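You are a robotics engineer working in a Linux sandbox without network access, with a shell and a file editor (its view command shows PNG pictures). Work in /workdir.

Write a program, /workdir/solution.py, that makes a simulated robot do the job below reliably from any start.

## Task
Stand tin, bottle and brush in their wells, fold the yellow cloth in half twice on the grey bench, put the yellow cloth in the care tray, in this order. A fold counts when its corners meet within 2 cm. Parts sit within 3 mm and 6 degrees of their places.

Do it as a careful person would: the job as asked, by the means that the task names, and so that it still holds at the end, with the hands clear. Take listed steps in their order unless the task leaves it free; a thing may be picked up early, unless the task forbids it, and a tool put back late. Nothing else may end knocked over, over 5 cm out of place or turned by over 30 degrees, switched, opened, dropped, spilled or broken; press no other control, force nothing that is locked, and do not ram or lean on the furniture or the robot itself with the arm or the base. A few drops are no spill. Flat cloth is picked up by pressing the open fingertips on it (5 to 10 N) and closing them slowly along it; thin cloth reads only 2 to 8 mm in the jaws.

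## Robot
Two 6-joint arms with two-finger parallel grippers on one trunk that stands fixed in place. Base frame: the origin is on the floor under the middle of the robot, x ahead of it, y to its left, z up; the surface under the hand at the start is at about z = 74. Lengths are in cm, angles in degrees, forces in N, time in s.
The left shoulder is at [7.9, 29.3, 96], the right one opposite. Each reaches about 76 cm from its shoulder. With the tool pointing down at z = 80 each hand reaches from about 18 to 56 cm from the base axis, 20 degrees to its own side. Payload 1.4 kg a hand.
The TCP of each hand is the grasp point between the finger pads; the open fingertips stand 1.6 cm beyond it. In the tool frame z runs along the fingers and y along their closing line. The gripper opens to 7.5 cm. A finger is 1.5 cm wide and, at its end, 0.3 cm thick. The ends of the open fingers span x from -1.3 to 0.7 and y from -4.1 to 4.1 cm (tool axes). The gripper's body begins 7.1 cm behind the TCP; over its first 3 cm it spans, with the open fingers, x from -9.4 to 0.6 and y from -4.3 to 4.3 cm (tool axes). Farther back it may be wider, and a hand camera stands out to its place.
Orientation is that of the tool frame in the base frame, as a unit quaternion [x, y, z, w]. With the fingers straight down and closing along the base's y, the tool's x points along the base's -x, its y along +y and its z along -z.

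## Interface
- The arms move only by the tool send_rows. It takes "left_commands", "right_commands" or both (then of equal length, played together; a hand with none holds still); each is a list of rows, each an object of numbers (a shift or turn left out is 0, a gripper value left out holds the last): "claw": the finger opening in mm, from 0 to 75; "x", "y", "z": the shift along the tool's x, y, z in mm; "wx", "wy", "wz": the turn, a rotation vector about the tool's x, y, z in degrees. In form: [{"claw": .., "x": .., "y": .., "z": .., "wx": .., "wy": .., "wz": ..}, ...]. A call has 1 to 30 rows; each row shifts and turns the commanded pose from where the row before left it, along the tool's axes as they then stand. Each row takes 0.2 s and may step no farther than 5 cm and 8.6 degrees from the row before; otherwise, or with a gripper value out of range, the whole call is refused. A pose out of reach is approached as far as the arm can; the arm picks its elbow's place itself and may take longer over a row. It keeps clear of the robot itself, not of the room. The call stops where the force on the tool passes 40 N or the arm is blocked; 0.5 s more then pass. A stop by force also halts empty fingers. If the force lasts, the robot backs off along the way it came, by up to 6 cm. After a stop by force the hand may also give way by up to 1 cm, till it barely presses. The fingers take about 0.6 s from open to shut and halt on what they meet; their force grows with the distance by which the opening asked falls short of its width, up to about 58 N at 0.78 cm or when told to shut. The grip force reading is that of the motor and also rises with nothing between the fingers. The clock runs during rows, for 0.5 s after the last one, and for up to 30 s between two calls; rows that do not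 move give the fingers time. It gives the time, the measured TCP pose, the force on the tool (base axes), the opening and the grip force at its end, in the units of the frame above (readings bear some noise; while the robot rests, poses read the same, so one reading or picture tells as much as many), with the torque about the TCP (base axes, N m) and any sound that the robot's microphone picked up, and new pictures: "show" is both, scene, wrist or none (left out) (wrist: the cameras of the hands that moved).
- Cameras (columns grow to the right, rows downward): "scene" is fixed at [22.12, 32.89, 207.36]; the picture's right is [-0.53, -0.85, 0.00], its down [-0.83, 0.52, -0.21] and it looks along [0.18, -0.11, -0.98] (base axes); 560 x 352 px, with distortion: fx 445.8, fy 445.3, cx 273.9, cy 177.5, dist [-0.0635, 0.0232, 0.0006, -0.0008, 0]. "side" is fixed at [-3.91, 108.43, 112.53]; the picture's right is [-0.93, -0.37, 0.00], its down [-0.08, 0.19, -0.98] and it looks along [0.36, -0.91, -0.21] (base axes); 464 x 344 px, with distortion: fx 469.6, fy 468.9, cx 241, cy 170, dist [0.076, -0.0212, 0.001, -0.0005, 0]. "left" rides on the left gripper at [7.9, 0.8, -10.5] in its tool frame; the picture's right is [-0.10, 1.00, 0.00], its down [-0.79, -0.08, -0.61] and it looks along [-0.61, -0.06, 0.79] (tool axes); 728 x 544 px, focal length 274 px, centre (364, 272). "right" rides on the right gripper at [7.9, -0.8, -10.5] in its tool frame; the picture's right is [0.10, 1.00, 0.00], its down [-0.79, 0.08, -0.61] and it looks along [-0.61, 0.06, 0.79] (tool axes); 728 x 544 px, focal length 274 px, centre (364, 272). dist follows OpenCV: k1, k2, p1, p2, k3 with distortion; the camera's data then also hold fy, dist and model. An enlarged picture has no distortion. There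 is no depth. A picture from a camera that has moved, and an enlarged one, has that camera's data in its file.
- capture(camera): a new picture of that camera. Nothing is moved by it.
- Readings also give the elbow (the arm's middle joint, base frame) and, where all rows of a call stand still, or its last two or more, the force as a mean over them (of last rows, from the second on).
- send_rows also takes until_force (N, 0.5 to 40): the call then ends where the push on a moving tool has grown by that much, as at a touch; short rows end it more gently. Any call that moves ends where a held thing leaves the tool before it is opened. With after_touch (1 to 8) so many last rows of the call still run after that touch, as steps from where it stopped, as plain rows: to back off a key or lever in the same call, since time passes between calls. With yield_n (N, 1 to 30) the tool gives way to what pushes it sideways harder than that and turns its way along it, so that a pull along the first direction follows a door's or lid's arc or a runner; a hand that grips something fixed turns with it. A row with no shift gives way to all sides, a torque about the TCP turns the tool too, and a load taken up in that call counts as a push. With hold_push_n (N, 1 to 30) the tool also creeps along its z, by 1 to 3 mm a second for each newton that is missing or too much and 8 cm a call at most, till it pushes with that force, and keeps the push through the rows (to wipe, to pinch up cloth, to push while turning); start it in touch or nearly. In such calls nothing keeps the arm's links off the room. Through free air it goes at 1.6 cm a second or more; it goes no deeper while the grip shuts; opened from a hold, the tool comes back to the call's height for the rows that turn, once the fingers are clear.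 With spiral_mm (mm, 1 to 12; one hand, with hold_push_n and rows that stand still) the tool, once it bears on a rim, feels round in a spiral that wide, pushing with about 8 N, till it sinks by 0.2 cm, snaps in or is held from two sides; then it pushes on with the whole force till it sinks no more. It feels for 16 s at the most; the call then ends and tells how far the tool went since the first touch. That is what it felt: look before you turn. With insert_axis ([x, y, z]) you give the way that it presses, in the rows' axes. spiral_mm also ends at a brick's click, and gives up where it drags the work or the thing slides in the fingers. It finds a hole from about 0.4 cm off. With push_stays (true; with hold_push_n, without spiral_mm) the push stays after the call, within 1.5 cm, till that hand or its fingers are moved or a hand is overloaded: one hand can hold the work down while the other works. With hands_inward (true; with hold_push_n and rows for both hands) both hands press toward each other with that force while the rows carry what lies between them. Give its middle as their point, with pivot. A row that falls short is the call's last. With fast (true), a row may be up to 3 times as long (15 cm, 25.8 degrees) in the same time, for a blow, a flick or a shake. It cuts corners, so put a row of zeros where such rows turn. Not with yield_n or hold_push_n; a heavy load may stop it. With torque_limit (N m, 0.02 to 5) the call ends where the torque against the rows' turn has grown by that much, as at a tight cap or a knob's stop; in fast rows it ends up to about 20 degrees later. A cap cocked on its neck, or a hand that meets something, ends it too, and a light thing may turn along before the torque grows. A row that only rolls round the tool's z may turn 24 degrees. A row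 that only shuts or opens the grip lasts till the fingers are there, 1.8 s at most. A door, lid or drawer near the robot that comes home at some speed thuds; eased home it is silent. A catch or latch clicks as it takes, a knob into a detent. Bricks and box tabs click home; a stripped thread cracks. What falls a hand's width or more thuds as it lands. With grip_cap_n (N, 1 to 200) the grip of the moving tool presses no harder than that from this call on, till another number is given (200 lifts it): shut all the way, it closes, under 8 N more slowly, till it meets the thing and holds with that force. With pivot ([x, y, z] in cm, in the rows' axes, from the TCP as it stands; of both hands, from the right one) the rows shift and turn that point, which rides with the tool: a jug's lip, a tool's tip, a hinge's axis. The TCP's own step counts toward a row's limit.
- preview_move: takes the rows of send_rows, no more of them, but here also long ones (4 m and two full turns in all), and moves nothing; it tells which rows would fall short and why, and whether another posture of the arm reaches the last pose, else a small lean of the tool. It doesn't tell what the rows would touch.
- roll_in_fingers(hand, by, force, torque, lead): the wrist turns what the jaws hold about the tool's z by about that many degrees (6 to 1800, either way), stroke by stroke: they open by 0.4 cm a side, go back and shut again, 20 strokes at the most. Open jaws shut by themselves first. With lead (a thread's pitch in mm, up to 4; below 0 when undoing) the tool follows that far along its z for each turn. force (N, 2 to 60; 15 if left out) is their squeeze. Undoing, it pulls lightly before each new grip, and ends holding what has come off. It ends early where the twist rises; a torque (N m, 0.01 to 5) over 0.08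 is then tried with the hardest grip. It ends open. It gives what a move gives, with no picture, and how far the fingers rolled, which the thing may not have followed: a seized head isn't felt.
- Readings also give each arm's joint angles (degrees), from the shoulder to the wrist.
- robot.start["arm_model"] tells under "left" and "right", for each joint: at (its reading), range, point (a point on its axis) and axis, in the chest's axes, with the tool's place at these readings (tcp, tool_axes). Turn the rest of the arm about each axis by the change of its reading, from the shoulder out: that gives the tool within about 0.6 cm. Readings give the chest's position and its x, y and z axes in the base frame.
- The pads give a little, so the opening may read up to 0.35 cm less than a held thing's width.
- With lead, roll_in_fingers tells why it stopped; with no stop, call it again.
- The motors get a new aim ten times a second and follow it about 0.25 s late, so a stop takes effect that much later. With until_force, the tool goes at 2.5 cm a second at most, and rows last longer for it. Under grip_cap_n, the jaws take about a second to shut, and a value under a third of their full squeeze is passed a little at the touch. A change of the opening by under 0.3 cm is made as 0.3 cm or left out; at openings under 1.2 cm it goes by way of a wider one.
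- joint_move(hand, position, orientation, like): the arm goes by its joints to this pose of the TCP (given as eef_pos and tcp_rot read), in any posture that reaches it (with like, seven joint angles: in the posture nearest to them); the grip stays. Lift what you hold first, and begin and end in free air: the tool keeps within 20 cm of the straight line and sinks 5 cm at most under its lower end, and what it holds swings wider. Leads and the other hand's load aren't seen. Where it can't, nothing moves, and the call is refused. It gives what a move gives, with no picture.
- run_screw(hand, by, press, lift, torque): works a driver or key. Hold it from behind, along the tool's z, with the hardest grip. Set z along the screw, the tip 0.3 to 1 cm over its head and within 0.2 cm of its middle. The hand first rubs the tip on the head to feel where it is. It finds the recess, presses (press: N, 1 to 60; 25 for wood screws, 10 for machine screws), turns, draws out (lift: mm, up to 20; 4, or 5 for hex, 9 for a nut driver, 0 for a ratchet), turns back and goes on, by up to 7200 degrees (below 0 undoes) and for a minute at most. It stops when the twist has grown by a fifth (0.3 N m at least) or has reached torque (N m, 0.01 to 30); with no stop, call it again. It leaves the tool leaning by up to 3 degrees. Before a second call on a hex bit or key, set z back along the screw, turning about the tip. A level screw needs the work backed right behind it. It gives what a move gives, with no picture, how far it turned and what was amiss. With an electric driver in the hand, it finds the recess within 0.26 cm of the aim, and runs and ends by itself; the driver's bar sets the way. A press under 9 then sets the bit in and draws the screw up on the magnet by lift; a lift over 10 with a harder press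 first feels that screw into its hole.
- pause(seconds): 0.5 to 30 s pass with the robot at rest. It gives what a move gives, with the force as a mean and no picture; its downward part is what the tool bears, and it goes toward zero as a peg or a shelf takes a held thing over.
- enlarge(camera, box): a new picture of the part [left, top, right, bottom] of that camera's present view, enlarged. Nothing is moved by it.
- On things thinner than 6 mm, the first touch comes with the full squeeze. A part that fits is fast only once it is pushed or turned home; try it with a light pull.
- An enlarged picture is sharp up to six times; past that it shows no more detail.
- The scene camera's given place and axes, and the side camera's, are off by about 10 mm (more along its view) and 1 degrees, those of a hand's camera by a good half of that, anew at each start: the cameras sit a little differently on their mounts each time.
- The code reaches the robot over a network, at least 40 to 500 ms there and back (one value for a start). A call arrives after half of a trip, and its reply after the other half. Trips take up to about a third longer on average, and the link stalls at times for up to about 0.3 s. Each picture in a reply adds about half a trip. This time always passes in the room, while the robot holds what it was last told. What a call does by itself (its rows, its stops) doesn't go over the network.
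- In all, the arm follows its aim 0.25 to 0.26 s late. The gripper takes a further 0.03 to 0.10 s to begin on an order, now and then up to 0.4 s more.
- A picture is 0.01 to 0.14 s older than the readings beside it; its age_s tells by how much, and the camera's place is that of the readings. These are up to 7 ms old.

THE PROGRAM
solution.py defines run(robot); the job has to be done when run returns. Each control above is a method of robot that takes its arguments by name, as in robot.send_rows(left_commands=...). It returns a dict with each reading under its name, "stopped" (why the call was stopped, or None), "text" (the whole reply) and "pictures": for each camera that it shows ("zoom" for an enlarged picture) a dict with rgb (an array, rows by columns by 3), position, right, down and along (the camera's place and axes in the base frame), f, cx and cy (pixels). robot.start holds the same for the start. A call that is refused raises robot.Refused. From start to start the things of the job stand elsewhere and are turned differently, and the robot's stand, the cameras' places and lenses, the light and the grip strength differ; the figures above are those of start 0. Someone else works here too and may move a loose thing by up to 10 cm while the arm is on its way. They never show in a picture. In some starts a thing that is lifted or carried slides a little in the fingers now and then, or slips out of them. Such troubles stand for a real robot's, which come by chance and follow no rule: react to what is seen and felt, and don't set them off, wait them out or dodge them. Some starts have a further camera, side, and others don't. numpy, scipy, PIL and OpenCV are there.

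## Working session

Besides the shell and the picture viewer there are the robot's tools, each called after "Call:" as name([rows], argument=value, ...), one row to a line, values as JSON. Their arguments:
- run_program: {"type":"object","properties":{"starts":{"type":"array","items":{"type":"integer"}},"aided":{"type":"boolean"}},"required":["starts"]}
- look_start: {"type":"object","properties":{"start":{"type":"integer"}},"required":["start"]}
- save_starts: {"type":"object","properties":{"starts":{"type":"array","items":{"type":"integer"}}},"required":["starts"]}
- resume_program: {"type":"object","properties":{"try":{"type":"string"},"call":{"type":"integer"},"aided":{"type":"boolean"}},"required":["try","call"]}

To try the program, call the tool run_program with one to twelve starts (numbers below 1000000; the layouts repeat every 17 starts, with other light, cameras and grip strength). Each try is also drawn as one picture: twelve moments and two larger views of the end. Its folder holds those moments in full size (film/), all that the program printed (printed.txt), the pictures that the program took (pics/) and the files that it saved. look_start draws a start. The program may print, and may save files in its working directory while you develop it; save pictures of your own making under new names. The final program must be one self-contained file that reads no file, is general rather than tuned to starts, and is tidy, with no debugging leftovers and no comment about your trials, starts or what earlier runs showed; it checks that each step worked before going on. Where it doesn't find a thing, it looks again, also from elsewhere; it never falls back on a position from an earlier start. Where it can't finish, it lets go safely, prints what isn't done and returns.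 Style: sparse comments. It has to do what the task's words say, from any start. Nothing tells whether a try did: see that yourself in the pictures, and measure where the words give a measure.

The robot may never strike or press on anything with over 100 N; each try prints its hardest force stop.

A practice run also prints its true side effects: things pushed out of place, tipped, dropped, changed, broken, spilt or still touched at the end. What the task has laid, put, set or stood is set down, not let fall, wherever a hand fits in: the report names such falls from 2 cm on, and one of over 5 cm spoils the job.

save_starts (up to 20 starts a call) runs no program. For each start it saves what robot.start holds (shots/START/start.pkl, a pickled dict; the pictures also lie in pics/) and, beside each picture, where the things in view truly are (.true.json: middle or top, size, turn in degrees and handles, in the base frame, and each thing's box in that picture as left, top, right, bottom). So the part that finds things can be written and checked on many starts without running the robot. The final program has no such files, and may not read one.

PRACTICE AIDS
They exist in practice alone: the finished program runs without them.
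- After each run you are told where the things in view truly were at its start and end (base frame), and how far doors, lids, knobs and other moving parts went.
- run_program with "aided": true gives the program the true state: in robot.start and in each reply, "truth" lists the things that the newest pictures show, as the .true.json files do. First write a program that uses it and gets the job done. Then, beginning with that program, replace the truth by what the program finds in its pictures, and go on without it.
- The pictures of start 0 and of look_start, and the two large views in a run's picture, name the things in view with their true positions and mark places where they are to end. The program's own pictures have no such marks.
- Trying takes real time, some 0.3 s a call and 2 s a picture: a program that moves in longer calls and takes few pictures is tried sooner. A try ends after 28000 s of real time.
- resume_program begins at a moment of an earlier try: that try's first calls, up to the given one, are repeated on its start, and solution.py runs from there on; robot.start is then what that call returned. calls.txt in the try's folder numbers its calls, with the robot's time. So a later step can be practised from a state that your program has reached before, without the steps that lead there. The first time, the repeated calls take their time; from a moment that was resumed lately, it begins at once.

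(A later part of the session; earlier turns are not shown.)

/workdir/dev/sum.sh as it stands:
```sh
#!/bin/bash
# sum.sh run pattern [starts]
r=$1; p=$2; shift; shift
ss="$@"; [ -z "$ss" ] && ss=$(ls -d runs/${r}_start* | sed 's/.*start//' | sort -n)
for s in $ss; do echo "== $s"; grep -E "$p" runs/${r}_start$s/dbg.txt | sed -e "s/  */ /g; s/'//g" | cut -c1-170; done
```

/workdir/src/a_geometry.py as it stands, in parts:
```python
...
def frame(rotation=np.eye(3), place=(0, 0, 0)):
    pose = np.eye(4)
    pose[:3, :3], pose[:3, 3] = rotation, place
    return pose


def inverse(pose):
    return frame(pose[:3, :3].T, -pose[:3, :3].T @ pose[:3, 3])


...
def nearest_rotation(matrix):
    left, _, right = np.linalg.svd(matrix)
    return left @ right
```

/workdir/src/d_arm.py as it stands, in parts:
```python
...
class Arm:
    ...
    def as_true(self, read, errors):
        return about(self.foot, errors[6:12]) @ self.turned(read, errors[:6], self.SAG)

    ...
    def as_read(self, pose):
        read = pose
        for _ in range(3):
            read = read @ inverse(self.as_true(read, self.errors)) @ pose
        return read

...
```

Call:
run_program(starts=[0,1,2,3,4,5,6,7,8,9,10,11], aided=true)

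```text
start 0: the program crashed; ended at 183 s after 134 calls; force stops 0; side effects: ck cloth is still touched; picture: runs/015_start0/film.png
truly, at the start (base frame, cm): green wax tin middle [28.4, 0.7, 75.2], turned -108.0 degrees; wooden polishing brush middle [29.3, -17.4, 75.4], turned 47.0 degrees; leather cream bottle middle [30.2, -25.4, 77.4], turned -87.0 degrees; yellow cloth middle [41.6, 27.6, 74.1], its own corners [[28.5, 45.5, 74.1], [23.9, 15.6, 74.1], [53.9, 10.4, 74.1], [58.4, 40.3, 74.1]], 100% lying open; grey bench top [63.8, 0.3, 74.0], turned -90.0 degrees; care tray top [47.5, -7.0, 74.6], turned -90.0 degrees; wooden care tray middle [47.5, -14.2, 75.2], turned -90.0 degrees
truly, at the end (base frame, cm): green wax tin middle [28.5, -5.3, 75.2], turned -108.0 degrees; wooden polishing brush middle [29.3, -17.4, 75.4], turned 47.0 degrees; leather cream bottle middle [30.2, -25.4, 77.4], turned -87.0 degrees; yellow cloth middle [35.7, 20.7, 74.4], its own corners [[42.6, 34.3, 74.1], [43.6, 9.1, 74.2], [41.6, 8.2, 74.3], [42.3, 32.5, 74.3]], 42% lying open; grey bench top [63.8, 0.3, 74.0], turned -90.0 degrees; care tray top [47.5, -7.0, 74.6], turned -90.0 degrees; wooden care tray middle [47.5, -14.2, 75.2], turned -90.0 degrees
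solution.py:405: RuntimeWarning: invalid value encountered in arcsin
  angles = np.degrees([np.radians(swing), lift, bend, pitch, np.arcsin(along @ across), roll])
  r = _umath_linalg.det(a, signature=signature)
Traceback (most recent call last):
  File "solution.py", line 983, in run
    fold2c(rig, V, m)
    ~~~~~~^^^^^^^^^^^
  File "solution.py", line 964, in fold2c
    p.rise(4)
    ~~~~~~^^^
  File "solution.py", line 861, in rise
    self.rig.move({a: [shifted(P, height * UP)] for a, P in self.poses.items()}, step=0.8)
    ~~~~~~~~~~~~~^^^^^^^^^^^^^^^^^^^^^^^^^^^^^^^^^^^^^^^^^^^^^^^^^^^^^^^^^^^^^^^^^^^^^^^^^
  File "solution.py", line 565, in move
    return self.play(aims, None if opening is None else {arm: [opening] for arm in paths}, **options)
           ~~~~~~~~~^^^^^^^^^^^^^^^^^^^^^^^^^^^^^^^^^^^^^^^^^^^^^^^^^^^^^^^^^^^^^^^^^^^^^^^^^^^^^^^^^
  File "solution.py", line 541, in play
    rows = [arm.row_to(pose) for pose in poses[first:first + 30]]
            ~~~~~~~~~~^^^^^^
  File "solution.py", line 465, in row_to
    share = min(1.0, 4.9 / max(norm(step[:3, 3]), 1e-9), 8.5 / max(norm(turn_vector(step[:3, :3])), 1e-9))
                                                                        ~~~~~~~~~~~^^^^^^^^^^^^^^
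  File "solution.py", line 27, in turn_vector
    return Rotation.from_matrix(matrix).as_rotvec(degrees=True)
           ~~~~~~~~~~~~~~~~~~~~^^^^^^^^
  File "scipy/spatial/transform/_rotation.pyx", line 1159, in scipy.spatial.transform._rotation.Rotation.from_matrix
numpy.linalg.LinAlgError: SVD did not converge

start 1: the program crashed; ended at 210 s after 138 calls; force stops 0; side effects: ck cloth is still touched; picture: runs/015_start1/film.png
truly, at the start (base frame, cm): green wax tin middle [38.7, -9.0, 75.2], turned -86.0 degrees; wooden polishing brush middle [40.3, -30.0, 75.4], turned 2.0 degrees; leather cream bottle middle [38.3, -39.3, 77.4], turned -66.0 degrees; yellow cloth middle [53.2, 15.3, 74.1], its own corners [[37.3, 30.7, 74.1], [37.8, 0.5, 74.1], [68.2, 0.4, 74.1], [67.6, 30.7, 74.1]], 100% lying open; grey bench top [73.7, -9.7, 74.0], turned -90.0 degrees; care tray top [57.5, -17.0, 74.6], turned -90.0 degrees; wooden care tray middle [57.5, -24.2, 75.2], turned -90.0 degrees
truly, at the end (base frame, cm): green wax tin middle [38.7, -9.0, 75.2], turned -86.0 degrees; wooden polishing brush middle [40.3, -30.0, 75.4], turned 2.0 degrees; leather cream bottle middle [38.3, -39.3, 77.4], turned -66.0 degrees; yellow cloth middle [41.8, 12.9, 74.5], its own corners [[47.8, 26.5, 74.1], [49.0, 1.0, 74.2], [47.1, -0.2, 74.3], [49.6, 24.6, 74.1]], 42% lying open; grey bench top [73.7, -9.7, 74.0], turned -90.0 degrees; care tray top [57.5, -17.0, 74.6], turned -90.0 degrees; rolled leather strap middle [55.0, 20.3, 48.1], turned -90.0 degrees; wooden care tray middle [57.5, -24.2, 75.2], turned -90.0 degrees; grey stiffener panel middle [62.2, 17.3, 38.2], turned -90.0 degrees
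solution.py:405: RuntimeWarning: invalid value encountered in arcsin
  angles = np.degrees([np.radians(swing), lift, bend, pitch, np.arcsin(along @ across), roll])
  r = _umath_linalg.det(a, signature=signature)
Traceback (most recent call last):
  File "solution.py", line 983, in run
    fold2c(rig, V, m)
    ~~~~~~^^^^^^^^^^^
  File "solution.py", line 964, in fold2c
    p.rise(4)
    ~~~~~~^^^
  File "solution.py", line 861, in rise
    self.rig.move({a: [shifted(P, height * UP)] for a, P in self.poses.items()}, step=0.8)
    ~~~~~~~~~~~~~^^^^^^^^^^^^^^^^^^^^^^^^^^^^^^^^^^^^^^^^^^^^^^^^^^^^^^^^^^^^^^^^^^^^^^^^^
  File "solution.py", line 565, in move
    return self.play(aims, None if opening is None else {arm: [opening] for arm in paths}, **options)
           ~~~~~~~~~^^^^^^^^^^^^^^^^^^^^^^^^^^^^^^^^^^^^^^^^^^^^^^^^^^^^^^^^^^^^^^^^^^^^^^^^^^^^^^^^^
  File "solution.py", line 541, in play
    rows = [arm.row_to(pose) for pose in poses[first:first + 30]]
            ~~~~~~~~~~^^^^^^
  File "solution.py", line 465, in row_to
    share = min(1.0, 4.9 / max(norm(step[:3, 3]), 1e-9), 8.5 / max(norm(turn_vector(step[:3, :3])), 1e-9))
                                                                        ~~~~~~~~~~~^^^^^^^^^^^^^^
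  File "solution.py", line 27, in turn_vector
    return Rotation.from_matrix(matrix).as_rotvec(degrees=True)
           ~~~~~~~~~~~~~~~~~~~~^^^^^^^^
  File "scipy/spatial/transform/_rotation.pyx", line 1159, in scipy.spatial.transform._rotation.Rotation.from_matrix
numpy.linalg.LinAlgError: SVD did not converge

start 2: the program ran to its end; ended at 224 s after 129 calls; force stops 0; side effects: none; picture: runs/015_start2/film.png
truly, at the start (base frame, cm): green wax tin middle [35.9, -5.9, 75.2], turned -87.0 degrees; wooden polishing brush middle [34.9, -18.1, 75.4], turned 150.0 degrees; leather cream bottle middle [33.8, -34.1, 77.4], turned -108.0 degrees; yellow cloth middle [53.1, 21.5, 74.1], its own corners [[38.0, 37.8, 74.1], [36.9, 7.5, 74.1], [67.3, 5.8, 74.1], [68.4, 36.1, 74.1]], 100% lying open; grey bench top [68.7, -4.7, 74.0], turned -90.0 degrees; care tray top [52.5, -12.0, 74.6], turned -90.0 degrees; wooden care tray middle [52.5, -19.2, 75.2], turned -90.0 degrees
truly, at the end (base frame, cm): green wax tin middle [35.9, -5.9, 75.2], turned -87.0 degrees; wooden polishing brush middle [34.9, -18.1, 75.4], turned 150.0 degrees; leather cream bottle middle [33.8, -34.1, 77.4], turned -108.0 degrees; yellow cloth middle [39.1, 11.9, 74.7], its own corners [[46.6, 18.9, 74.4], [45.4, 18.6, 74.1], [46.9, 18.2, 74.1], [47.3, 16.6, 74.2]], 26% lying open; grey bench top [68.7, -4.7, 74.0], turned -90.0 degrees; care tray top [52.5, -12.0, 74.6], turned -90.0 degrees; wooden care tray middle [52.5, -19.2, 75.2], turned -90.0 degrees; brown mailer front wall middle [48.5, -4.7, 47.1], turned to 0.0 degrees (shut 90.0, open 0.0); brown mailer right front ear middle [48.6, -15.6, 47.1], turned to -0.0 degrees (shut 90.0, open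 0.0)
truly, parts that move: brown mailer right front ear turns from 90 (shut) to 0 (open) degrees: -0 at the start, -0 to -0 on the way, -0 at the end; brown mailer front wall turns from 90 (shut) to 0 (open) degrees: 0 at the start, 0 to 0 on the way, 0 at the end; brown mailer right outer wall turns from 90 (shut) to 0 (open) degrees: -0 at the start, -0 to -0 on the way, -0 at the end

start 3: the program ran to its end; ended at 190 s after 120 calls; force stops 0; side effects: ck cloth is still touched; picture: runs/015_start3/film.png
truly, at the start (base frame, cm): green wax tin middle [37.1, -15.5, 75.2], turned -101.0 degrees; wooden polishing brush middle [39.1, -28.6, 75.4], turned -126.0 degrees; leather cream bottle middle [42.6, -36.1, 77.4], turned -73.0 degrees; yellow cloth middle [54.0, 18.8, 74.1], its own corners [[37.0, 33.1, 74.1], [39.7, 2.9, 74.1], [70.0, 5.0, 74.1], [67.3, 35.2, 74.1]], 100% lying open; grey bench top [73.7, -9.7, 74.0], turned -90.0 degrees; care tray top [57.5, -17.0, 74.6], turned -90.0 degrees; wooden care tray middle [57.5, -24.2, 75.2], turned -90.0 degrees
truly, at the end (base frame, cm): green wax tin middle [37.1, -15.5, 75.2], turned -101.0 degrees; wooden polishing brush middle [39.1, -28.6, 75.4], turned -126.0 degrees; leather cream bottle middle [42.6, -36.1, 77.4], turned -73.0 degrees; yellow cloth middle [44.5, 9.3, 74.7], its own corners [[52.1, 17.1, 74.2], [52.1, 16.9, 74.1], [50.5, 16.3, 74.1], [51.3, 15.8, 74.6]], 25% lying open; grey bench top [73.7, -9.7, 74.0], turned -90.0 degrees; care tray top [57.5, -17.0, 74.6], turned -90.0 degrees; wooden care tray middle [57.5, -24.2, 75.2], turned -90.0 degrees

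start 4: the program crashed; ended at 214 s after 136 calls; force stops 0; side effects: ck cloth is still touched; picture: runs/015_start4/film.png
truly, at the start (base frame, cm): green wax tin middle [39.8, -11.7, 75.2], turned -80.0 degrees; wooden polishing brush middle [40.3, -25.4, 75.4], turned -136.0 degrees; leather cream bottle middle [42.4, -36.7, 77.4], turned -73.0 degrees; yellow cloth middle [53.2, 19.4, 74.1], its own corners [[37.5, 35.1, 74.1], [37.6, 4.8, 74.1], [67.9, 4.3, 74.1], [67.9, 34.5, 74.1]], 100% lying open; grey bench top [73.7, -9.7, 74.0], turned -90.0 degrees; care tray top [57.5, -17.0, 74.6], turned -90.0 degrees; wooden care tray middle [57.5, -24.2, 75.2], turned -90.0 degrees
truly, at the end (base frame, cm): green wax tin middle [39.8, -11.7, 75.2], turned -80.0 degrees; wooden polishing brush middle [40.3, -25.4, 75.4], turned -136.0 degrees; leather cream bottle middle [42.4, -36.7, 77.4], turned -73.0 degrees; yellow cloth middle [50.0, 5.2, 75.2], its own corners [[58.5, 17.2, 74.1], [56.6, -5.4, 74.2], [53.9, -6.1, 74.1], [58.9, 13.6, 74.2]], 39% lying open; grey bench top [73.7, -9.7, 74.0], turned -90.0 degrees; care tray top [57.5, -17.0, 74.6], turned -90.0 degrees; wooden care tray middle [57.5, -24.2, 75.2], turned -90.0 degrees; rolled leather strap middle [55.0, 20.3, 48.1], turned -90.0 degrees; grey stiffener panel middle [62.2, 17.3, 38.2], turned -90.0 degrees
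value encountered in det
  r = _umath_linalg.det(a, signature=signature)
Traceback (most recent call last):
  File "solution.py", line 983, in run
    fold2c(rig, V, m)
    ~~~~~~^^^^^^^^^^^
  File "solution.py", line 968, in fold2c
    Ch, Cd = lay(rig, p, {L: end}, way, -bearing(inw), 15.3 - W / 2, 35)
             ~~~^^^^^^^^^^^^^^^^^^^^^^^^^^^^^^^^^^^^^^^^^^^^^^^^^^^^^^^^
  File "solution.py", line 912, in lay
    go([{a: carried(a, P[:3, :3], on_bench(tip_of(P), h), axis) for a, P in p.poses.items()} for h in (9, top)], step=1.5, rest=2)
    ~~^^^^^^^^^^^^^^^^^^^^^^^^^^^^^^^^^^^^^^^^^^^^^^^^^^^^^^^^^^^^^^^^^^^^^^^^^^^^^^^^^^^^^^^^^^^^^^^^^^^^^^^^^^^^^^^^^^^^^^^^^^^^
  File "solution.py", line 910, in go
    def go(rows, **kw): rig.move({a: [r[a] for r in rows] for a in arms}, **kw)
                        ~~~~~~~~^^^^^^^^^^^^^^^^^^^^^^^^^^^^^^^^^^^^^^^^^^^^^^^
  File "solution.py", line 565, in move
    return self.play(aims, None if opening is None else {arm: [opening] for arm in paths}, **options)
           ~~~~~~~~~^^^^^^^^^^^^^^^^^^^^^^^^^^^^^^^^^^^^^^^^^^^^^^^^^^^^^^^^^^^^^^^^^^^^^^^^^^^^^^^^^
  File "solution.py", line 541, in play
    rows = [arm.row_to(pose) for pose in poses[first:first + 30]]
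            ~~~~~~~~~~^^^^^^
  File "solution.py", line 465, in row_to
    share = min(1.0, 4.9 / max(norm(step[:3, 3]), 1e-9), 8.5 / max(norm(turn_vector(step[:3, :3])), 1e-9))
                                                                        ~~~~~~~~~~~^^^^^^^^^^^^^^
  File "solution.py", line 27, in turn_vector
    return Rotation.from_matrix(matrix).as_rotvec(degrees=True)
           ~~~~~~~~~~~~~~~~~~~~^^^^^^^^
  File "scipy/spatial/transform/_rotation.pyx", line 1159, in scipy.spatial.transform._rotation.Rotation.from_matrix
numpy.linalg.LinAlgError: SVD did not converge

start 5: the program crashed; ended at 194 s after 142 calls; force stops 0; side effects: ck cloth is still touched; picture: runs/015_start5/film.png
truly, at the start (base frame, cm): green wax tin middle [39.3, -16.3, 75.2], turned -105.0 degrees; wooden polishing brush middle [40.0, -29.9, 75.4], turned 47.0 degrees; leather cream bottle middle [40.9, -39.4, 77.4], turned -84.0 degrees; yellow cloth middle [54.2, 11.4, 74.1], its own corners [[38.5, 27.0, 74.1], [38.6, -3.2, 74.1], [69.0, -3.7, 74.1], [68.9, 26.6, 74.1]], 100% lying open; grey bench top [73.7, -9.7, 74.0], turned -90.0 degrees; care tray top [57.5, -17.0, 74.6], turned -90.0 degrees
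truly, at the end (base frame, cm): green wax tin middle [39.3, -16.3, 75.2], turned -105.0 degrees; wooden polishing brush middle [40.0, -29.9, 75.4], turned 47.0 degrees; leather cream bottle middle [40.9, -39.4, 77.4], turned -84.0 degrees; yellow cloth middle [43.3, 11.3, 75.3], its own corners [[49.8, 23.7, 74.1], [50.3, -0.3, 74.1], [50.9, 0.0, 74.3], [49.5, 23.2, 74.3]], 39% lying open; grey bench top [73.7, -9.7, 74.0], turned -90.0 degrees; care tray top [57.5, -17.0, 74.6], turned -90.0 degrees; rolled leather strap middle [55.0, 20.3, 48.1], turned -90.0 degrees; wooden care tray middle [57.5, -24.2, 75.2], turned -90.0 degrees
Traceback (most recent call last):
  File "solution.py", line 983, in run
    fold2c(rig, V, m)
    ~~~~~~^^^^^^^^^^^
  File "solution.py", line 968, in fold2c
    Ch, Cd = lay(rig, p, {L: end}, way, -bearing(inw), 15.3 - W / 2, 35)
             ~~~^^^^^^^^^^^^^^^^^^^^^^^^^^^^^^^^^^^^^^^^^^^^^^^^^^^^^^^^
  File "solution.py", line 912, in lay
    go([{a: carried(a, P[:3, :3], on_bench(tip_of(P), h), axis) for a, P in p.poses.items()} for h in (9, top)], step=1.5, rest=2)
    ~~^^^^^^^^^^^^^^^^^^^^^^^^^^^^^^^^^^^^^^^^^^^^^^^^^^^^^^^^^^^^^^^^^^^^^^^^^^^^^^^^^^^^^^^^^^^^^^^^^^^^^^^^^^^^^^^^^^^^^^^^^^^^
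  File "solution.py", line 910, in go
    def go(rows, **kw): rig.move({a: [r[a] for r in rows] for a in arms}, **kw)
                        ~~~~~~~~^^^^^^^^^^^^^^^^^^^^^^^^^^^^^^^^^^^^^^^^^^^^^^^
  File "solution.py", line 565, in move
    return self.play(aims, None if opening is None else {arm: [opening] for arm in paths}, **options)
           ~~~~~~~~~^^^^^^^^^^^^^^^^^^^^^^^^^^^^^^^^^^^^^^^^^^^^^^^^^^^^^^^^^^^^^^^^^^^^^^^^^^^^^^^^^
  File "solution.py", line 541, in play
    rows = [arm.row_to(pose) for pose in poses[first:first + 30]]
            ~~~~~~~~~~^^^^^^
  File "solution.py", line 465, in row_to
    share = min(1.0, 4.9 / max(norm(step[:3, 3]), 1e-9), 8.5 / max(norm(turn_vector(step[:3, :3])), 1e-9))
                                                                        ~~~~~~~~~~~^^^^^^^^^^^^^^
  File "solution.py", line 27, in turn_vector
    return Rotation.from_matrix(matrix).as_rotvec(degrees=True)
           ~~~~~~~~~~~~~~~~~~~~^^^^^^^^
  File "scipy/spatial/transform/_rotation.pyx", line 1143, in scipy.spatial.transform._rotation.Rotation.from_matrix
ValueError: Non-positive determinant (left-handed or null coordinate frame) in rotation matrix 0: [[ 0.  0. -0.]
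 [ 0.  0. -0.]
 [-0. -0.  0.]].

start 6: the program ran to its end; ended at 199 s after 126 calls; force stops 0; side effects: none; picture: runs/015_start6/film.png
truly, at the start (base frame, cm): green wax tin middle [35.3, -5.2, 75.2], turned -113.0 degrees; wooden polishing brush middle [34.1, -18.5, 75.4], turned -114.0 degrees; leather cream bottle middle [36.0, -28.0, 77.4], turned -86.0 degrees; yellow cloth middle [53.0, 25.0, 74.1], its own corners [[33.6, 35.8, 74.1], [42.0, 6.7, 74.1], [71.3, 14.5, 74.1], [63.0, 43.6, 74.1]], 100% lying open; grey bench top [68.8, 0.3, 74.0], turned -90.0 degrees; care tray top [52.5, -7.0, 74.6], turned -90.0 degrees; wooden care tray middle [52.5, -14.2, 75.2], turned -90.0 degrees
truly, at the end (base frame, cm): green wax tin middle [35.3, -5.2, 75.2], turned -113.0 degrees; wooden polishing brush middle [34.1, -18.5, 75.4], turned -114.0 degrees; leather cream bottle middle [36.0, -28.0, 77.4], turned -86.0 degrees; yellow cloth middle [38.6, 16.1, 74.5], its own corners [[45.0, 23.0, 74.1], [44.4, 22.4, 74.3], [45.7, 22.5, 74.1], [46.9, 22.8, 74.3]], 29% lying open; grey bench top [68.8, 0.3, 74.0], turned -90.0 degrees; care tray top [52.5, -7.0, 74.6], turned -90.0 degrees; wooden care tray middle [52.5, -14.2, 75.2], turned -90.0 degrees

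start 7: the program ran to its end; ended at 183 s after 125 calls; force stops 0; side effects: none; picture: runs/015_start7/film.png
truly, at the start (base frame, cm): green wax tin middle [39.6, -16.5, 75.2], turned -90.0 degrees; wooden polishing brush middle [39.1, -28.1, 75.4], turned 129.0 degrees; leather cream bottle middle [39.2, -36.9, 77.4], turned -101.0 degrees; yellow cloth middle [55.9, 14.1, 74.1], its own corners [[36.8, 25.4, 74.1], [44.4, -3.9, 74.1], [74.0, 3.2, 74.1], [66.4, 32.5, 74.1]], 100% lying open; grey bench top [73.7, -9.7, 74.0], turned -90.0 degrees; care tray top [57.5, -17.0, 74.6], turned -90.0 degrees
truly, at the end (base frame, cm): green wax tin middle [39.6, -16.5, 75.2], turned -90.0 degrees; wooden polishing brush middle [39.1, -28.1, 75.4], turned 129.0 degrees; leather cream bottle middle [39.2, -36.9, 77.4], turned -101.0 degrees; yellow cloth middle [43.5, 3.6, 74.7], its own corners [[47.9, 13.3, 74.1], [46.8, 10.7, 74.1], [48.4, 10.9, 74.1], [48.6, 12.0, 74.5]], 27% lying open; grey bench top [73.7, -9.7, 74.0], turned -90.0 degrees; care tray top [57.5, -17.0, 74.6], turned -90.0 degrees; wooden care tray middle [57.5, -24.2, 75.2], turned -90.0 degrees

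start 8: the program crashed; ended at 236 s after 142 calls; force stops 0; side effects: ck cloth is still touched; picture: runs/015_start8/film.png
truly, at the start (base frame, cm): green wax tin middle [38.9, -13.2, 75.2], turned -73.0 degrees; wooden polishing brush middle [37.7, -28.7, 75.4], turned -7.0 degrees; leather cream bottle middle [41.9, -38.1, 77.4], turned -104.0 degrees; yellow cloth middle [50.4, 15.3, 74.1], its own corners [[33.3, 29.5, 74.1], [36.2, -0.6, 74.1], [66.5, 1.6, 74.1], [63.7, 31.7, 74.1]], 100% lying open; grey bench top [73.7, -9.7, 74.0], turned -90.0 degrees; care tray top [57.5, -17.0, 74.6], turned -90.0 degrees; wooden care tray middle [57.5, -24.2, 75.2], turned -90.0 degrees
truly, at the end (base frame, cm): green wax tin middle [38.9, -13.2, 75.2], turned -73.0 degrees; wooden polishing brush middle [37.7, -28.7, 75.4], turned -7.0 degrees; leather cream bottle middle [41.9, -38.1, 77.4], turned -104.0 degrees; yellow cloth middle [42.8, 12.7, 74.6], its own corners [[47.3, 27.5, 74.1], [51.3, 1.1, 74.2], [53.0, 3.1, 74.1], [45.9, 25.7, 74.3]], 43% lying open; grey bench top [73.7, -9.7, 74.0], turned -90.0 degrees; care tray top [57.5, -17.0, 74.6], turned -90.0 degrees; wooden care tray middle [57.5, -24.2, 75.2], turned -90.0 degrees; grey stiffener panel middle [62.2, 17.3, 38.2], turned -90.0 degrees
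solution.py:405: RuntimeWarning: invalid value encountered in arcsin
  angles = np.degrees([np.radians(swing), lift, bend, pitch, np.arcsin(along @ across), roll])
  r = _umath_linalg.det(a, signature=signature)
Traceback (most recent call last):
  File "solution.py", line 983, in run
    fold2c(rig, V, m)
    ~~~~~~^^^^^^^^^^^
  File "solution.py", line 964, in fold2c
    p.rise(4)
    ~~~~~~^^^
  File "solution.py", line 861, in rise
    self.rig.move({a: [shifted(P, height * UP)] for a, P in self.poses.items()}, step=0.8)
    ~~~~~~~~~~~~~^^^^^^^^^^^^^^^^^^^^^^^^^^^^^^^^^^^^^^^^^^^^^^^^^^^^^^^^^^^^^^^^^^^^^^^^^
  File "solution.py", line 565, in move
    return self.play(aims, None if opening is None else {arm: [opening] for arm in paths}, **options)
           ~~~~~~~~~^^^^^^^^^^^^^^^^^^^^^^^^^^^^^^^^^^^^^^^^^^^^^^^^^^^^^^^^^^^^^^^^^^^^^^^^^^^^^^^^^
  File "solution.py", line 541, in play
    rows = [arm.row_to(pose) for pose in poses[first:first + 30]]
            ~~~~~~~~~~^^^^^^
  File "solution.py", line 465, in row_to
    share = min(1.0, 4.9 / max(norm(step[:3, 3]), 1e-9), 8.5 / max(norm(turn_vector(step[:3, :3])), 1e-9))
                                                                        ~~~~~~~~~~~^^^^^^^^^^^^^^
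  File "solution.py", line 27, in turn_vector
    return Rotation.from_matrix(matrix).as_rotvec(degrees=True)
           ~~~~~~~~~~~~~~~~~~~~^^^^^^^^
  File "scipy/spatial/transform/_rotation.pyx", line 1159, in scipy.spatial.transform._rotation.Rotation.from_matrix
numpy.linalg.LinAlgError: SVD did not converge

start 9: the program crashed; ended at 213 s after 133 calls; force stops 0; side effects: ck cloth is still touched; picture: runs/015_start9/film.png
truly, at the start (base frame, cm): green wax tin middle [27.8, -16.7, 75.2], turned -108.0 degrees; wooden polishing brush middle [30.3, -30.4, 75.4], turned 147.0 degrees; leather cream bottle middle [28.3, -40.7, 77.4], turned -88.0 degrees; yellow cloth middle [46.8, 11.5, 74.1], its own corners [[34.3, 29.8, 74.1], [28.7, 0.1, 74.1], [58.5, -6.1, 74.1], [64.0, 23.6, 74.1]], 100% lying open; grey bench top [63.7, -14.7, 74.0], turned -90.0 degrees; care tray top [47.5, -22.0, 74.6], turned -90.0 degrees; wooden care tray middle [47.5, -29.2, 75.2], turned -90.0 degrees
truly, at the end (base frame, cm): green wax tin middle [27.8, -16.7, 75.2], turned -108.0 degrees; wooden polishing brush middle [30.3, -30.4, 75.4], turned 147.0 degrees; leather cream bottle middle [28.3, -40.7, 77.4], turned -88.0 degrees; yellow cloth middle [33.9, 31.0, 75.8], its own corners [[36.4, 44.1, 74.1], [43.4, 22.7, 74.1], [44.2, 23.6, 74.3], [36.2, 43.5, 74.3]], 37% lying open; grey bench top [63.7, -14.7, 74.0], turned -90.0 degrees; care tray top [47.5, -22.0, 74.6], turned -90.0 degrees; wooden care tray middle [47.5, -29.2, 75.2], turned -90.0 degrees; rolled leather strap middle [45.0, 15.3, 48.1], turned -90.0 degrees; glue brush middle [4.2, 65.6, 76.3], turned -170.0 degrees
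value encountered in det
  r = _umath_linalg.det(a, signature=signature)
Traceback (most recent call last):
  File "solution.py", line 983, in run
    fold2c(rig, V, m)
    ~~~~~~^^^^^^^^^^^
  File "solution.py", line 968, in fold2c
    Ch, Cd = lay(rig, p, {L: end}, way, -bearing(inw), 15.3 - W / 2, 35)
             ~~~^^^^^^^^^^^^^^^^^^^^^^^^^^^^^^^^^^^^^^^^^^^^^^^^^^^^^^^^
  File "solution.py", line 912, in lay
    go([{a: carried(a, P[:3, :3], on_bench(tip_of(P), h), axis) for a, P in p.poses.items()} for h in (9, top)], step=1.5, rest=2)
    ~~^^^^^^^^^^^^^^^^^^^^^^^^^^^^^^^^^^^^^^^^^^^^^^^^^^^^^^^^^^^^^^^^^^^^^^^^^^^^^^^^^^^^^^^^^^^^^^^^^^^^^^^^^^^^^^^^^^^^^^^^^^^^
  File "solution.py", line 910, in go
    def go(rows, **kw): rig.move({a: [r[a] for r in rows] for a in arms}, **kw)
                        ~~~~~~~~^^^^^^^^^^^^^^^^^^^^^^^^^^^^^^^^^^^^^^^^^^^^^^^
  File "solution.py", line 565, in move
    return self.play(aims, None if opening is None else {arm: [opening] for arm in paths}, **options)
           ~~~~~~~~~^^^^^^^^^^^^^^^^^^^^^^^^^^^^^^^^^^^^^^^^^^^^^^^^^^^^^^^^^^^^^^^^^^^^^^^^^^^^^^^^^
  File "solution.py", line 541, in play
    rows = [arm.row_to(pose) for pose in poses[first:first + 30]]
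            ~~~~~~~~~~^^^^^^
  File "solution.py", line 465, in row_to
    share = min(1.0, 4.9 / max(norm(step[:3, 3]), 1e-9), 8.5 / max(norm(turn_vector(step[:3, :3])), 1e-9))
                                                                        ~~~~~~~~~~~^^^^^^^^^^^^^^
  File "solution.py", line 27, in turn_vector
    return Rotation.from_matrix(matrix).as_rotvec(degrees=True)
           ~~~~~~~~~~~~~~~~~~~~^^^^^^^^
  File "scipy/spatial/transform/_rotation.pyx", line 1159, in scipy.spatial.transform._rotation.Rotation.from_matrix
numpy.linalg.LinAlgError: SVD did not converge

start 10: the program ran to its end; ended at 194 s after 126 calls; force stops 0; side effects: none; picture: runs/015_start10/film.png
truly, at the start (base frame, cm): green wax tin middle [32.2, -11.1, 75.2], turned -94.0 degrees; wooden polishing brush middle [33.9, -24.1, 75.4], turned 65.0 degrees; leather cream bottle middle [33.9, -32.2, 77.4], turned -118.0 degrees; yellow cloth middle [47.7, 21.5, 74.1], its own corners [[38.1, 41.4, 74.1], [28.2, 12.8, 74.1], [56.7, 2.4, 74.1], [66.6, 31.0, 74.1]], 100% lying open; grey bench top [68.7, -4.7, 74.0], turned -90.0 degrees; care tray top [52.5, -12.0, 74.6], turned -90.0 degrees; wooden care tray middle [52.5, -19.2, 75.2], turned -90.0 degrees
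truly, at the end (base frame, cm): green wax tin middle [32.2, -11.1, 75.2], turned -94.0 degrees; wooden polishing brush middle [33.9, -24.1, 75.4], turned 65.0 degrees; leather cream bottle middle [33.9, -32.2, 77.4], turned -118.0 degrees; yellow cloth middle [37.7, 11.4, 74.6], its own corners [[42.2, 21.2, 74.1], [42.5, 20.0, 74.1], [45.1, 18.1, 74.1], [43.4, 19.7, 74.3]], 29% lying open; grey bench top [68.7, -4.7, 74.0], turned -90.0 degrees; care tray top [52.5, -12.0, 74.6], turned -90.0 degrees; wooden care tray middle [52.5, -19.2, 75.2], turned -90.0 degrees; brown mailer front wall middle [48.5, -4.7, 47.1], turned to 0.0 degrees (shut 90.0, open 0.0)
truly, parts that move: brown mailer front wall turns from 90 (shut) to 0 (open) degrees: 0 at the start, 0 to 0 on the way, 0 at the end

start 11: the program ran to its end; ended at 197 s after 125 calls; force stops 0; side effects: none; picture: runs/015_start11/film.png
truly, at the start (base frame, cm): green wax tin middle [40.8, -14.8, 75.2], turned -110.0 degrees; wooden polishing brush middle [39.9, -28.7, 75.4], turned -38.0 degrees; leather cream bottle middle [39.5, -38.2, 77.4], turned -64.0 degrees; yellow cloth middle [56.2, 13.7, 74.1], its own corners [[39.7, 28.5, 74.1], [41.4, -1.7, 74.1], [71.8, -0.5, 74.1], [70.0, 29.7, 74.1]], 100% lying open; grey bench top [73.7, -9.7, 74.0], turned -90.0 degrees; care tray top [57.5, -17.0, 74.6], turned -90.0 degrees; wooden care tray middle [57.5, -24.2, 75.2], turned -90.0 degrees
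truly, at the end (base frame, cm): green wax tin middle [40.8, -14.8, 75.2], turned -110.0 degrees; wooden polishing brush middle [39.9, -28.7, 75.4], turned -38.0 degrees; leather cream bottle middle [39.5, -38.2, 77.4], turned -64.0 degrees; yellow cloth middle [43.8, 6.8, 74.6], its own corners [[48.9, 16.0, 74.2], [49.0, 14.7, 74.1], [50.9, 13.9, 74.1], [51.5, 14.4, 74.4]], 30% lying open; grey bench top [73.7, -9.7, 74.0], turned -90.0 degrees; care tray top [57.5, -17.0, 74.6], turned -90.0 degrees; wooden care tray middle [57.5, -24.2, 75.2], turned -90.0 degrees; rolled leather strap middle [55.0, 20.3, 48.1], turned -90.0 degrees
```

```bash
cd /workdir && python - <<'E'
s=open('src/d_arm.py').read()
s=s.replace('''            read = read @ inverse(self.as_true(read, self.errors)) @ pose
        return read''','''            read = read @ inverse(self.as_true(read, self.errors)) @ pose
        return frame(nearest_rotation(read[:3, :3]), read[:3, 3])''')
open('src/d_arm.py','w').write(s)
E
dev/sum.sh 015 '^(V|GATHER|GAPS|UNF)' | sed 's/inset: 3.0, force: 8, //; s/taut: 0.25, roll: 20, //; s/\[ /[/g; s/ \]/]/g' | grep -v "GAPS_down"; grep -h SEEN runs/015_start*/dbg.txt | python -c "
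import sys,re,numpy as np
A=[];B=[]
for l in sys.stdin:
    m=re.findall(r'None|\[[^\]]*\]',l); f=lambda t:[np.nan]*2 if t=='None' else [float(v) for v in t[1:-1].split()]
    i=int(l.split()[2]); sg=np.array([(-1,1),(-1,-1),(1,-1),(1,1)][i]); A.append(f(m[0])*sg);B.append(f(m[1])*sg)
for X in (np.array(A),np.array(B)): print(np.isnan(X[:,0]).sum(), np.nanmean(X,0), np.nanstd(X,0), np.nanmax(abs(X),0))"
```

```text
== 0
V {W1: 4.5, W2: 7.4, pace: 3, wipe: 1.0, iron: True, near: 0}
GATHER1 4.5 [1.8 3.9 -2.6 -1.8] [-0. 0.5 -0.1 0.] hands [0.3 -0.1 0.6 0.8] w 0.19 0.19
GAPS1 hang [-0.2 1.7 -0.5 -2.7 2.4 -2.2] down [0.2 1.6 -0.2 1.6 1.6 0.1] end [0.2 1.7 -0.2 2.1 1.7 0.2]
GATHER2 7.4 [2.9 -2.1 -2.9 3.] [-0.2 -0.1 -0. -0.3] hand [-0.1 -0.] w 0.29
== 1
V {W1: 6.0, W2: 7.4, pace: 3, wipe: 1.6, iron: True, near: 1.5}
GATHER1 6.0 [3.9 3.7 -2.6 -2.7] [-0.4 -0.1 -0.2 -0.1] hands [0.5 0. 0.3 0.4] w 0.36 0.23
GAPS1 hang [-0.6 1.3 0.6 -2.3 1.5 -1.1] down [-1.7 1.1 0. -0.1 1.2 -0.2] end [-1.9 1.9 0. 1.7 1.9 0.]
GATHER2 7.4 [2.8 -1.9 -2.6 2.8] [-0.3 -0.4 -0.7 -0.4] hand [-0.1 0.1] w 0.29
== 2
V {W1: 7.4, W2: 7.4, pace: 3, wipe: 1.0, iron: False, near: 0}
GATHER1 7.4 [3.3 3.4 -2.8 -3.] [-0.1 0. -0.1 -0.1] hands [0.3 0.1 0.2 -0.] w 0.29 0.26
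GAPS1 hang [-1.1 1.1 -0.6 -1.1 0.7 0.1] down [0.2 0.6 -0.2 -0.4 0.5 -0.2] end [0.2 0.6 -0.3 -0.3 0.6 -0.2]
GATHER2 7.4 [2.5 -1.5 -2.9 3.1] [0. 0.1 0.1 0.1] hand [-0.1 0.1] w 0.37
GAPS_hang [-0.2 0.9 -0.3 -0.8 -1.3 -1.5 0.3 -0.6 -0.3 0.6 0.9 2.2] max 4.5
GAPS_fold2 [0. 0.8 0.2 -1.2 0.5 -0.1 0.3 0.1 -0.1 0.8 -1.5 0.] max 2.8
== 3
V {W1: 4.5, W2: 7.4, pace: 0, wipe: 1.6, iron: False, near: 1.5}
GATHER1 4.5 [2.3 2.8 -2.8 -1.5] [0. 0.2 0.3 0.3] hands [0.3 0.1 0.6 0.3] w 0.2 0.22
GAPS1 hang [-0.8 1.6 -0.8 -1.1 1.5 -2.4] down [0.4 1.6 -0.2 1.9 1.4 0.1] end [0.3 1.9 -0.2 2.5 1.7 0.1]
GATHER2 7.4 [2.6 -2.2 -2.6 2.6] [-0.8 -0.6 -0.8 -0.7] hand [0. 0.] w 0.31
GAPS_hang [0.8 1.6 0.1 1. -1.4 -0.8 -1.5 -2.3 -0.8 -0.2 2.1 1.4] max 5.1
UNFINISHED reach2 left [43.68 -5.96 82.]
== 4
V {W1: 6.0, W2: 7.4, pace: 0, wipe: 1.0, iron: True, near: 0}
GATHER1 6.0 [3.4 3. -2.5 -2.7] [-0.4 -0.1 -0.3 -0.2] hands [0.4 0. 0.2 0.2] w 0.38 0.22
GAPS1 hang [-3.8 2.8 -0.8 -0.1 2.2 -2.6] down [-0.6 1.9 -0.2 2.2 2. 0.1] end [-0.6 2. -0.2 2.5 2.2 0.1]
GATHER2 7.4 [2.9 -2.6 -3.2 3.7] [0.5 -0.5 -0.2 0.3] hand [-0.1 -0.1] w 0.34
== 5
V {W1: 7.4, W2: 7.4, pace: 0, wipe: 1.6, iron: True, near: 1.5}
GATHER1 7.4 [3.5 3.7 -2.9 -3.3] [-0.1 0.1 -0.3 -0.2] hands [0.3 0.1 0.1 0.] w 0.36 0.29
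GAPS1 hang [-2.2 0.3 -0.7 -0.3 0.2 0.1] down [0.2 0.3 -0.2 -0.5 0.2 -0.2] end [0.2 0.3 -0.2 -0.5 0.2 -0.2]
GATHER2 7.4 [3. -1.8 -1.9 3.3] [-0.5 -0.3 -0.4 -0.7] hand [-0.1 -0.1] w 0.32
== 6
V {W1: 4.5, W2: 6.0, pace: 3, wipe: 1.0, iron: False, near: 0}
GATHER1 4.5 [3. 1.3 -1. -1.] [-0.8 -0.6 -0.1 -0.1] hands [-0. -0.1 0.2 0.2] w 0.2 0.2
GAPS1 hang [-1.2 1.8 2.1 -0.9 1.9 -0.3] down [-2.7 1.7 0. -0.4 2. 0.] end [-2.7 1.7 0. -0.4 2. 0.]
GATHER2 6.0 [1.6 -2.1 -2.1 2.4] [-0. -0.1 -0.2 0.] hand [-0. -0.2] w 0.27
GAPS_hang [-0.6 -1.7 -1.4 -0.6 0.5 1. 0.3 -0.9 0. 0.9 2. 0.4] max 4.3
GAPS_fold2 [-0.5 0.3 -0.1 -1.1 -0.3 0.1 0.2 -0.2 -0.1 1.4 0.1 0.1] max 2.5
== 7
V {W1: 6.0, W2: 6.0, pace: 3, wipe: 1.6, iron: False, near: 1.5}
GATHER1 6.0 [6.6 4.3 -2. -2.4] [-0.9 -0.8 -0.3 -0.4] hands [0.9 -0. 0.4 0.2] w 0.27 0.25
GAPS1 hang [-1.2 1.1 -0.1 -0.4 1. -0.7] down [-1.6 0.8 0. -0.5 0.7 -0.3] end [-1.5 0.8 0. -0.5 0.8 -0.2]
GATHER2 6.0 [1.7 -1.5 -2.1 2.] [0.1 -0.3 -0.3 -0.2] hand [0. -0.] w 0.76
GAPS_hang [-0.4 1.5 -0.4 -0.3 -0.7 -0.4 0.4 -1.2 0.6 0.3 0.4 0.3] max 3.1
GAPS_fold2 [-0. 1.6 -0.1 -1.1 -1. -0.1 0.5 -0.8 -0.1 0.7 0.3 0.3] max 2.8
== 8
V {W1: 7.4, W2: 6.0, pace: 3, wipe: 1.0, iron: True, near: 0}
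GATHER1 7.4 [6.1 3.4 -2.7 -3.6] [-1.3 -1.3 -0.4 -0.3] hands [0.3 0. 0.3 0.1] w 0.29 0.27
GAPS1 hang [-1.8 1.6 1.6 -1. 1.3 0.] down [-2.4 1.3 0. -0.7 1.4 -0.2] end [0.7 0.5 -0.2 -0.4 0.6 -0.2]
GATHER2 6.0 [1.3 -2. -4.5 2.5] [-0.9 0.6 2.2 -1.7] hand [-0.1 -0.1] w 0.29
== 9
V {W1: 4.5, W2: 6.0, pace: 0, wipe: 1.6, iron: True, near: 1.5}
GATHER1 4.5 [2. 2. -1.6 -1.9] [-0.2 -0. -0. -0.2] hands [0.2 0. 0.2 0.1] w 0.23 0.21
GAPS1 hang [-0.7 0.2 -0.9 -1.2 0.1 0.1] down [0.3 0. -0.2 -0.7 -0. -0.2] end [0.3 0. -0.2 -0.8 -0. -0.2]
GATHER2 6.0 [1.7 -1.6 -1.9 2.1] [-0.3 -0.3 -0.4 -0.5] hand [-0.1 0.1] w 0.84
== 10
V {W1: 6.0, W2: 6.0, pace: 0, wipe: 1.0, iron: False, near: 0}
GATHER1 6.0 [2.8 3.4 -3. -1.8] [0. 0.2 0.8 0.8] hands [0.2 -0.4 0.1 -0.1] w 0.3 0.26
GAPS1 hang [-0.7 1.5 0.5 -3.7 1.5 -0.8] down [-2.2 1.5 0. -0.5 1.6 -0.1] end [-1.8 1.5 0. -0.4 1.6 -0.1]
GATHER2 6.0 [1.7 -1.8 -2.7 1.8] [-0.4 0.1 0.4 -0.4] hand [-0. 0.1] w 0.78
GAPS_hang [-0.9 1.4 -0.6 -0.7 -0.9 -0.5 1.5 -1.8 0.7 0.1 1.2 0.4] max 4.3
GAPS_fold2 [-1.1 1.5 -0. -0.8 0.3 -0. 1.8 -1.7 -0. 0.1 -0.1 0.2] max 4.2
== 11
V {W1: 7.4, W2: 6.0, pace: 0, wipe: 1.6, iron: False, near: 1.5}
GATHER1 7.4 [8.7 3.4 -2.7 -2.7] [-1.8 -2.2 -0.2 -0.1] hands [0.8 -0. 0.3 0.4] w 0.26 0.24
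GAPS1 hang [-0.5 1.4 1.4 -1.2 1.6 -0.2] down [-3.3 1.5 0. -0.6 1.6 0.] end [-3.5 1.6 0. -0.6 1.6 0.]
GATHER2 6.0 [1.5 -1.6 -2.1 1.3] [-0.5 -0.5 -0.7 -0.6] hand [-0. 0.1] w 0.33
GAPS_hang [-1.4 1.4 -0.3 -0.7 -0.3 -0.1 1. -0.6 0.3 1.2 -0.5 0.3] max 3.2
GAPS_fold2 [-1.1 1.3 0. -1.1 -0. -0.1 0.8 -0.9 -0.1 1.4 -0.4 0.2] max 3.1
0 [-0.01583333 -0.229375  ] [0.27241844 0.26398711] [0.74 1.09]
0 [-0.16125    -0.26229167] [0.2826926  0.24838847] [0.65 1.  ]
```

```bash
cd /workdir && ls runs/015_start11/pics/*.png | sed 's/.*\///; s/.png//' | tail -32 | tr '\n' ' '; python - <<'E'
import glob,cv2,numpy as np
rows=[]
for s in (2,5,11,7,0,3,4):
    def pk(cam,i):
        f=sorted(glob.glob(f'runs/015_start{s}/pics/*_{cam}.png'))[i]; im=cv2.imread(f)
        if cam!='zoom': im=im[20:400,10:718]
        im=cv2.resize(im,(430 if cam!='zoom' else 310,230),interpolation=cv2.INTER_AREA); cv2.putText(im,f'{s}:'+f.split('/')[-1][:-4],(3,14),0,0.5,(255,0,255),1); return im
    rows.append(np.hstack([pk('left',8),pk('right',8),pk('zoom',3),pk('zoom',4),pk('zoom',5)]))
cv2.imwrite('t.png',np.vstack(rows))
E
```

```text
021_right 024_right 030_left 034_left 037_left 041_left 044_left 048_left 052_zoom 076_zoom 082_zoom 089_left 090_right 106_left 106_right 110_left 110_right 111_zoom 112_left 112_right 114_zoom 115_left 115_right 118_zoom 123_zoom 141_left 144_left 146_zoom 147_left 148_zoom 149_left 152_zoom 
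```

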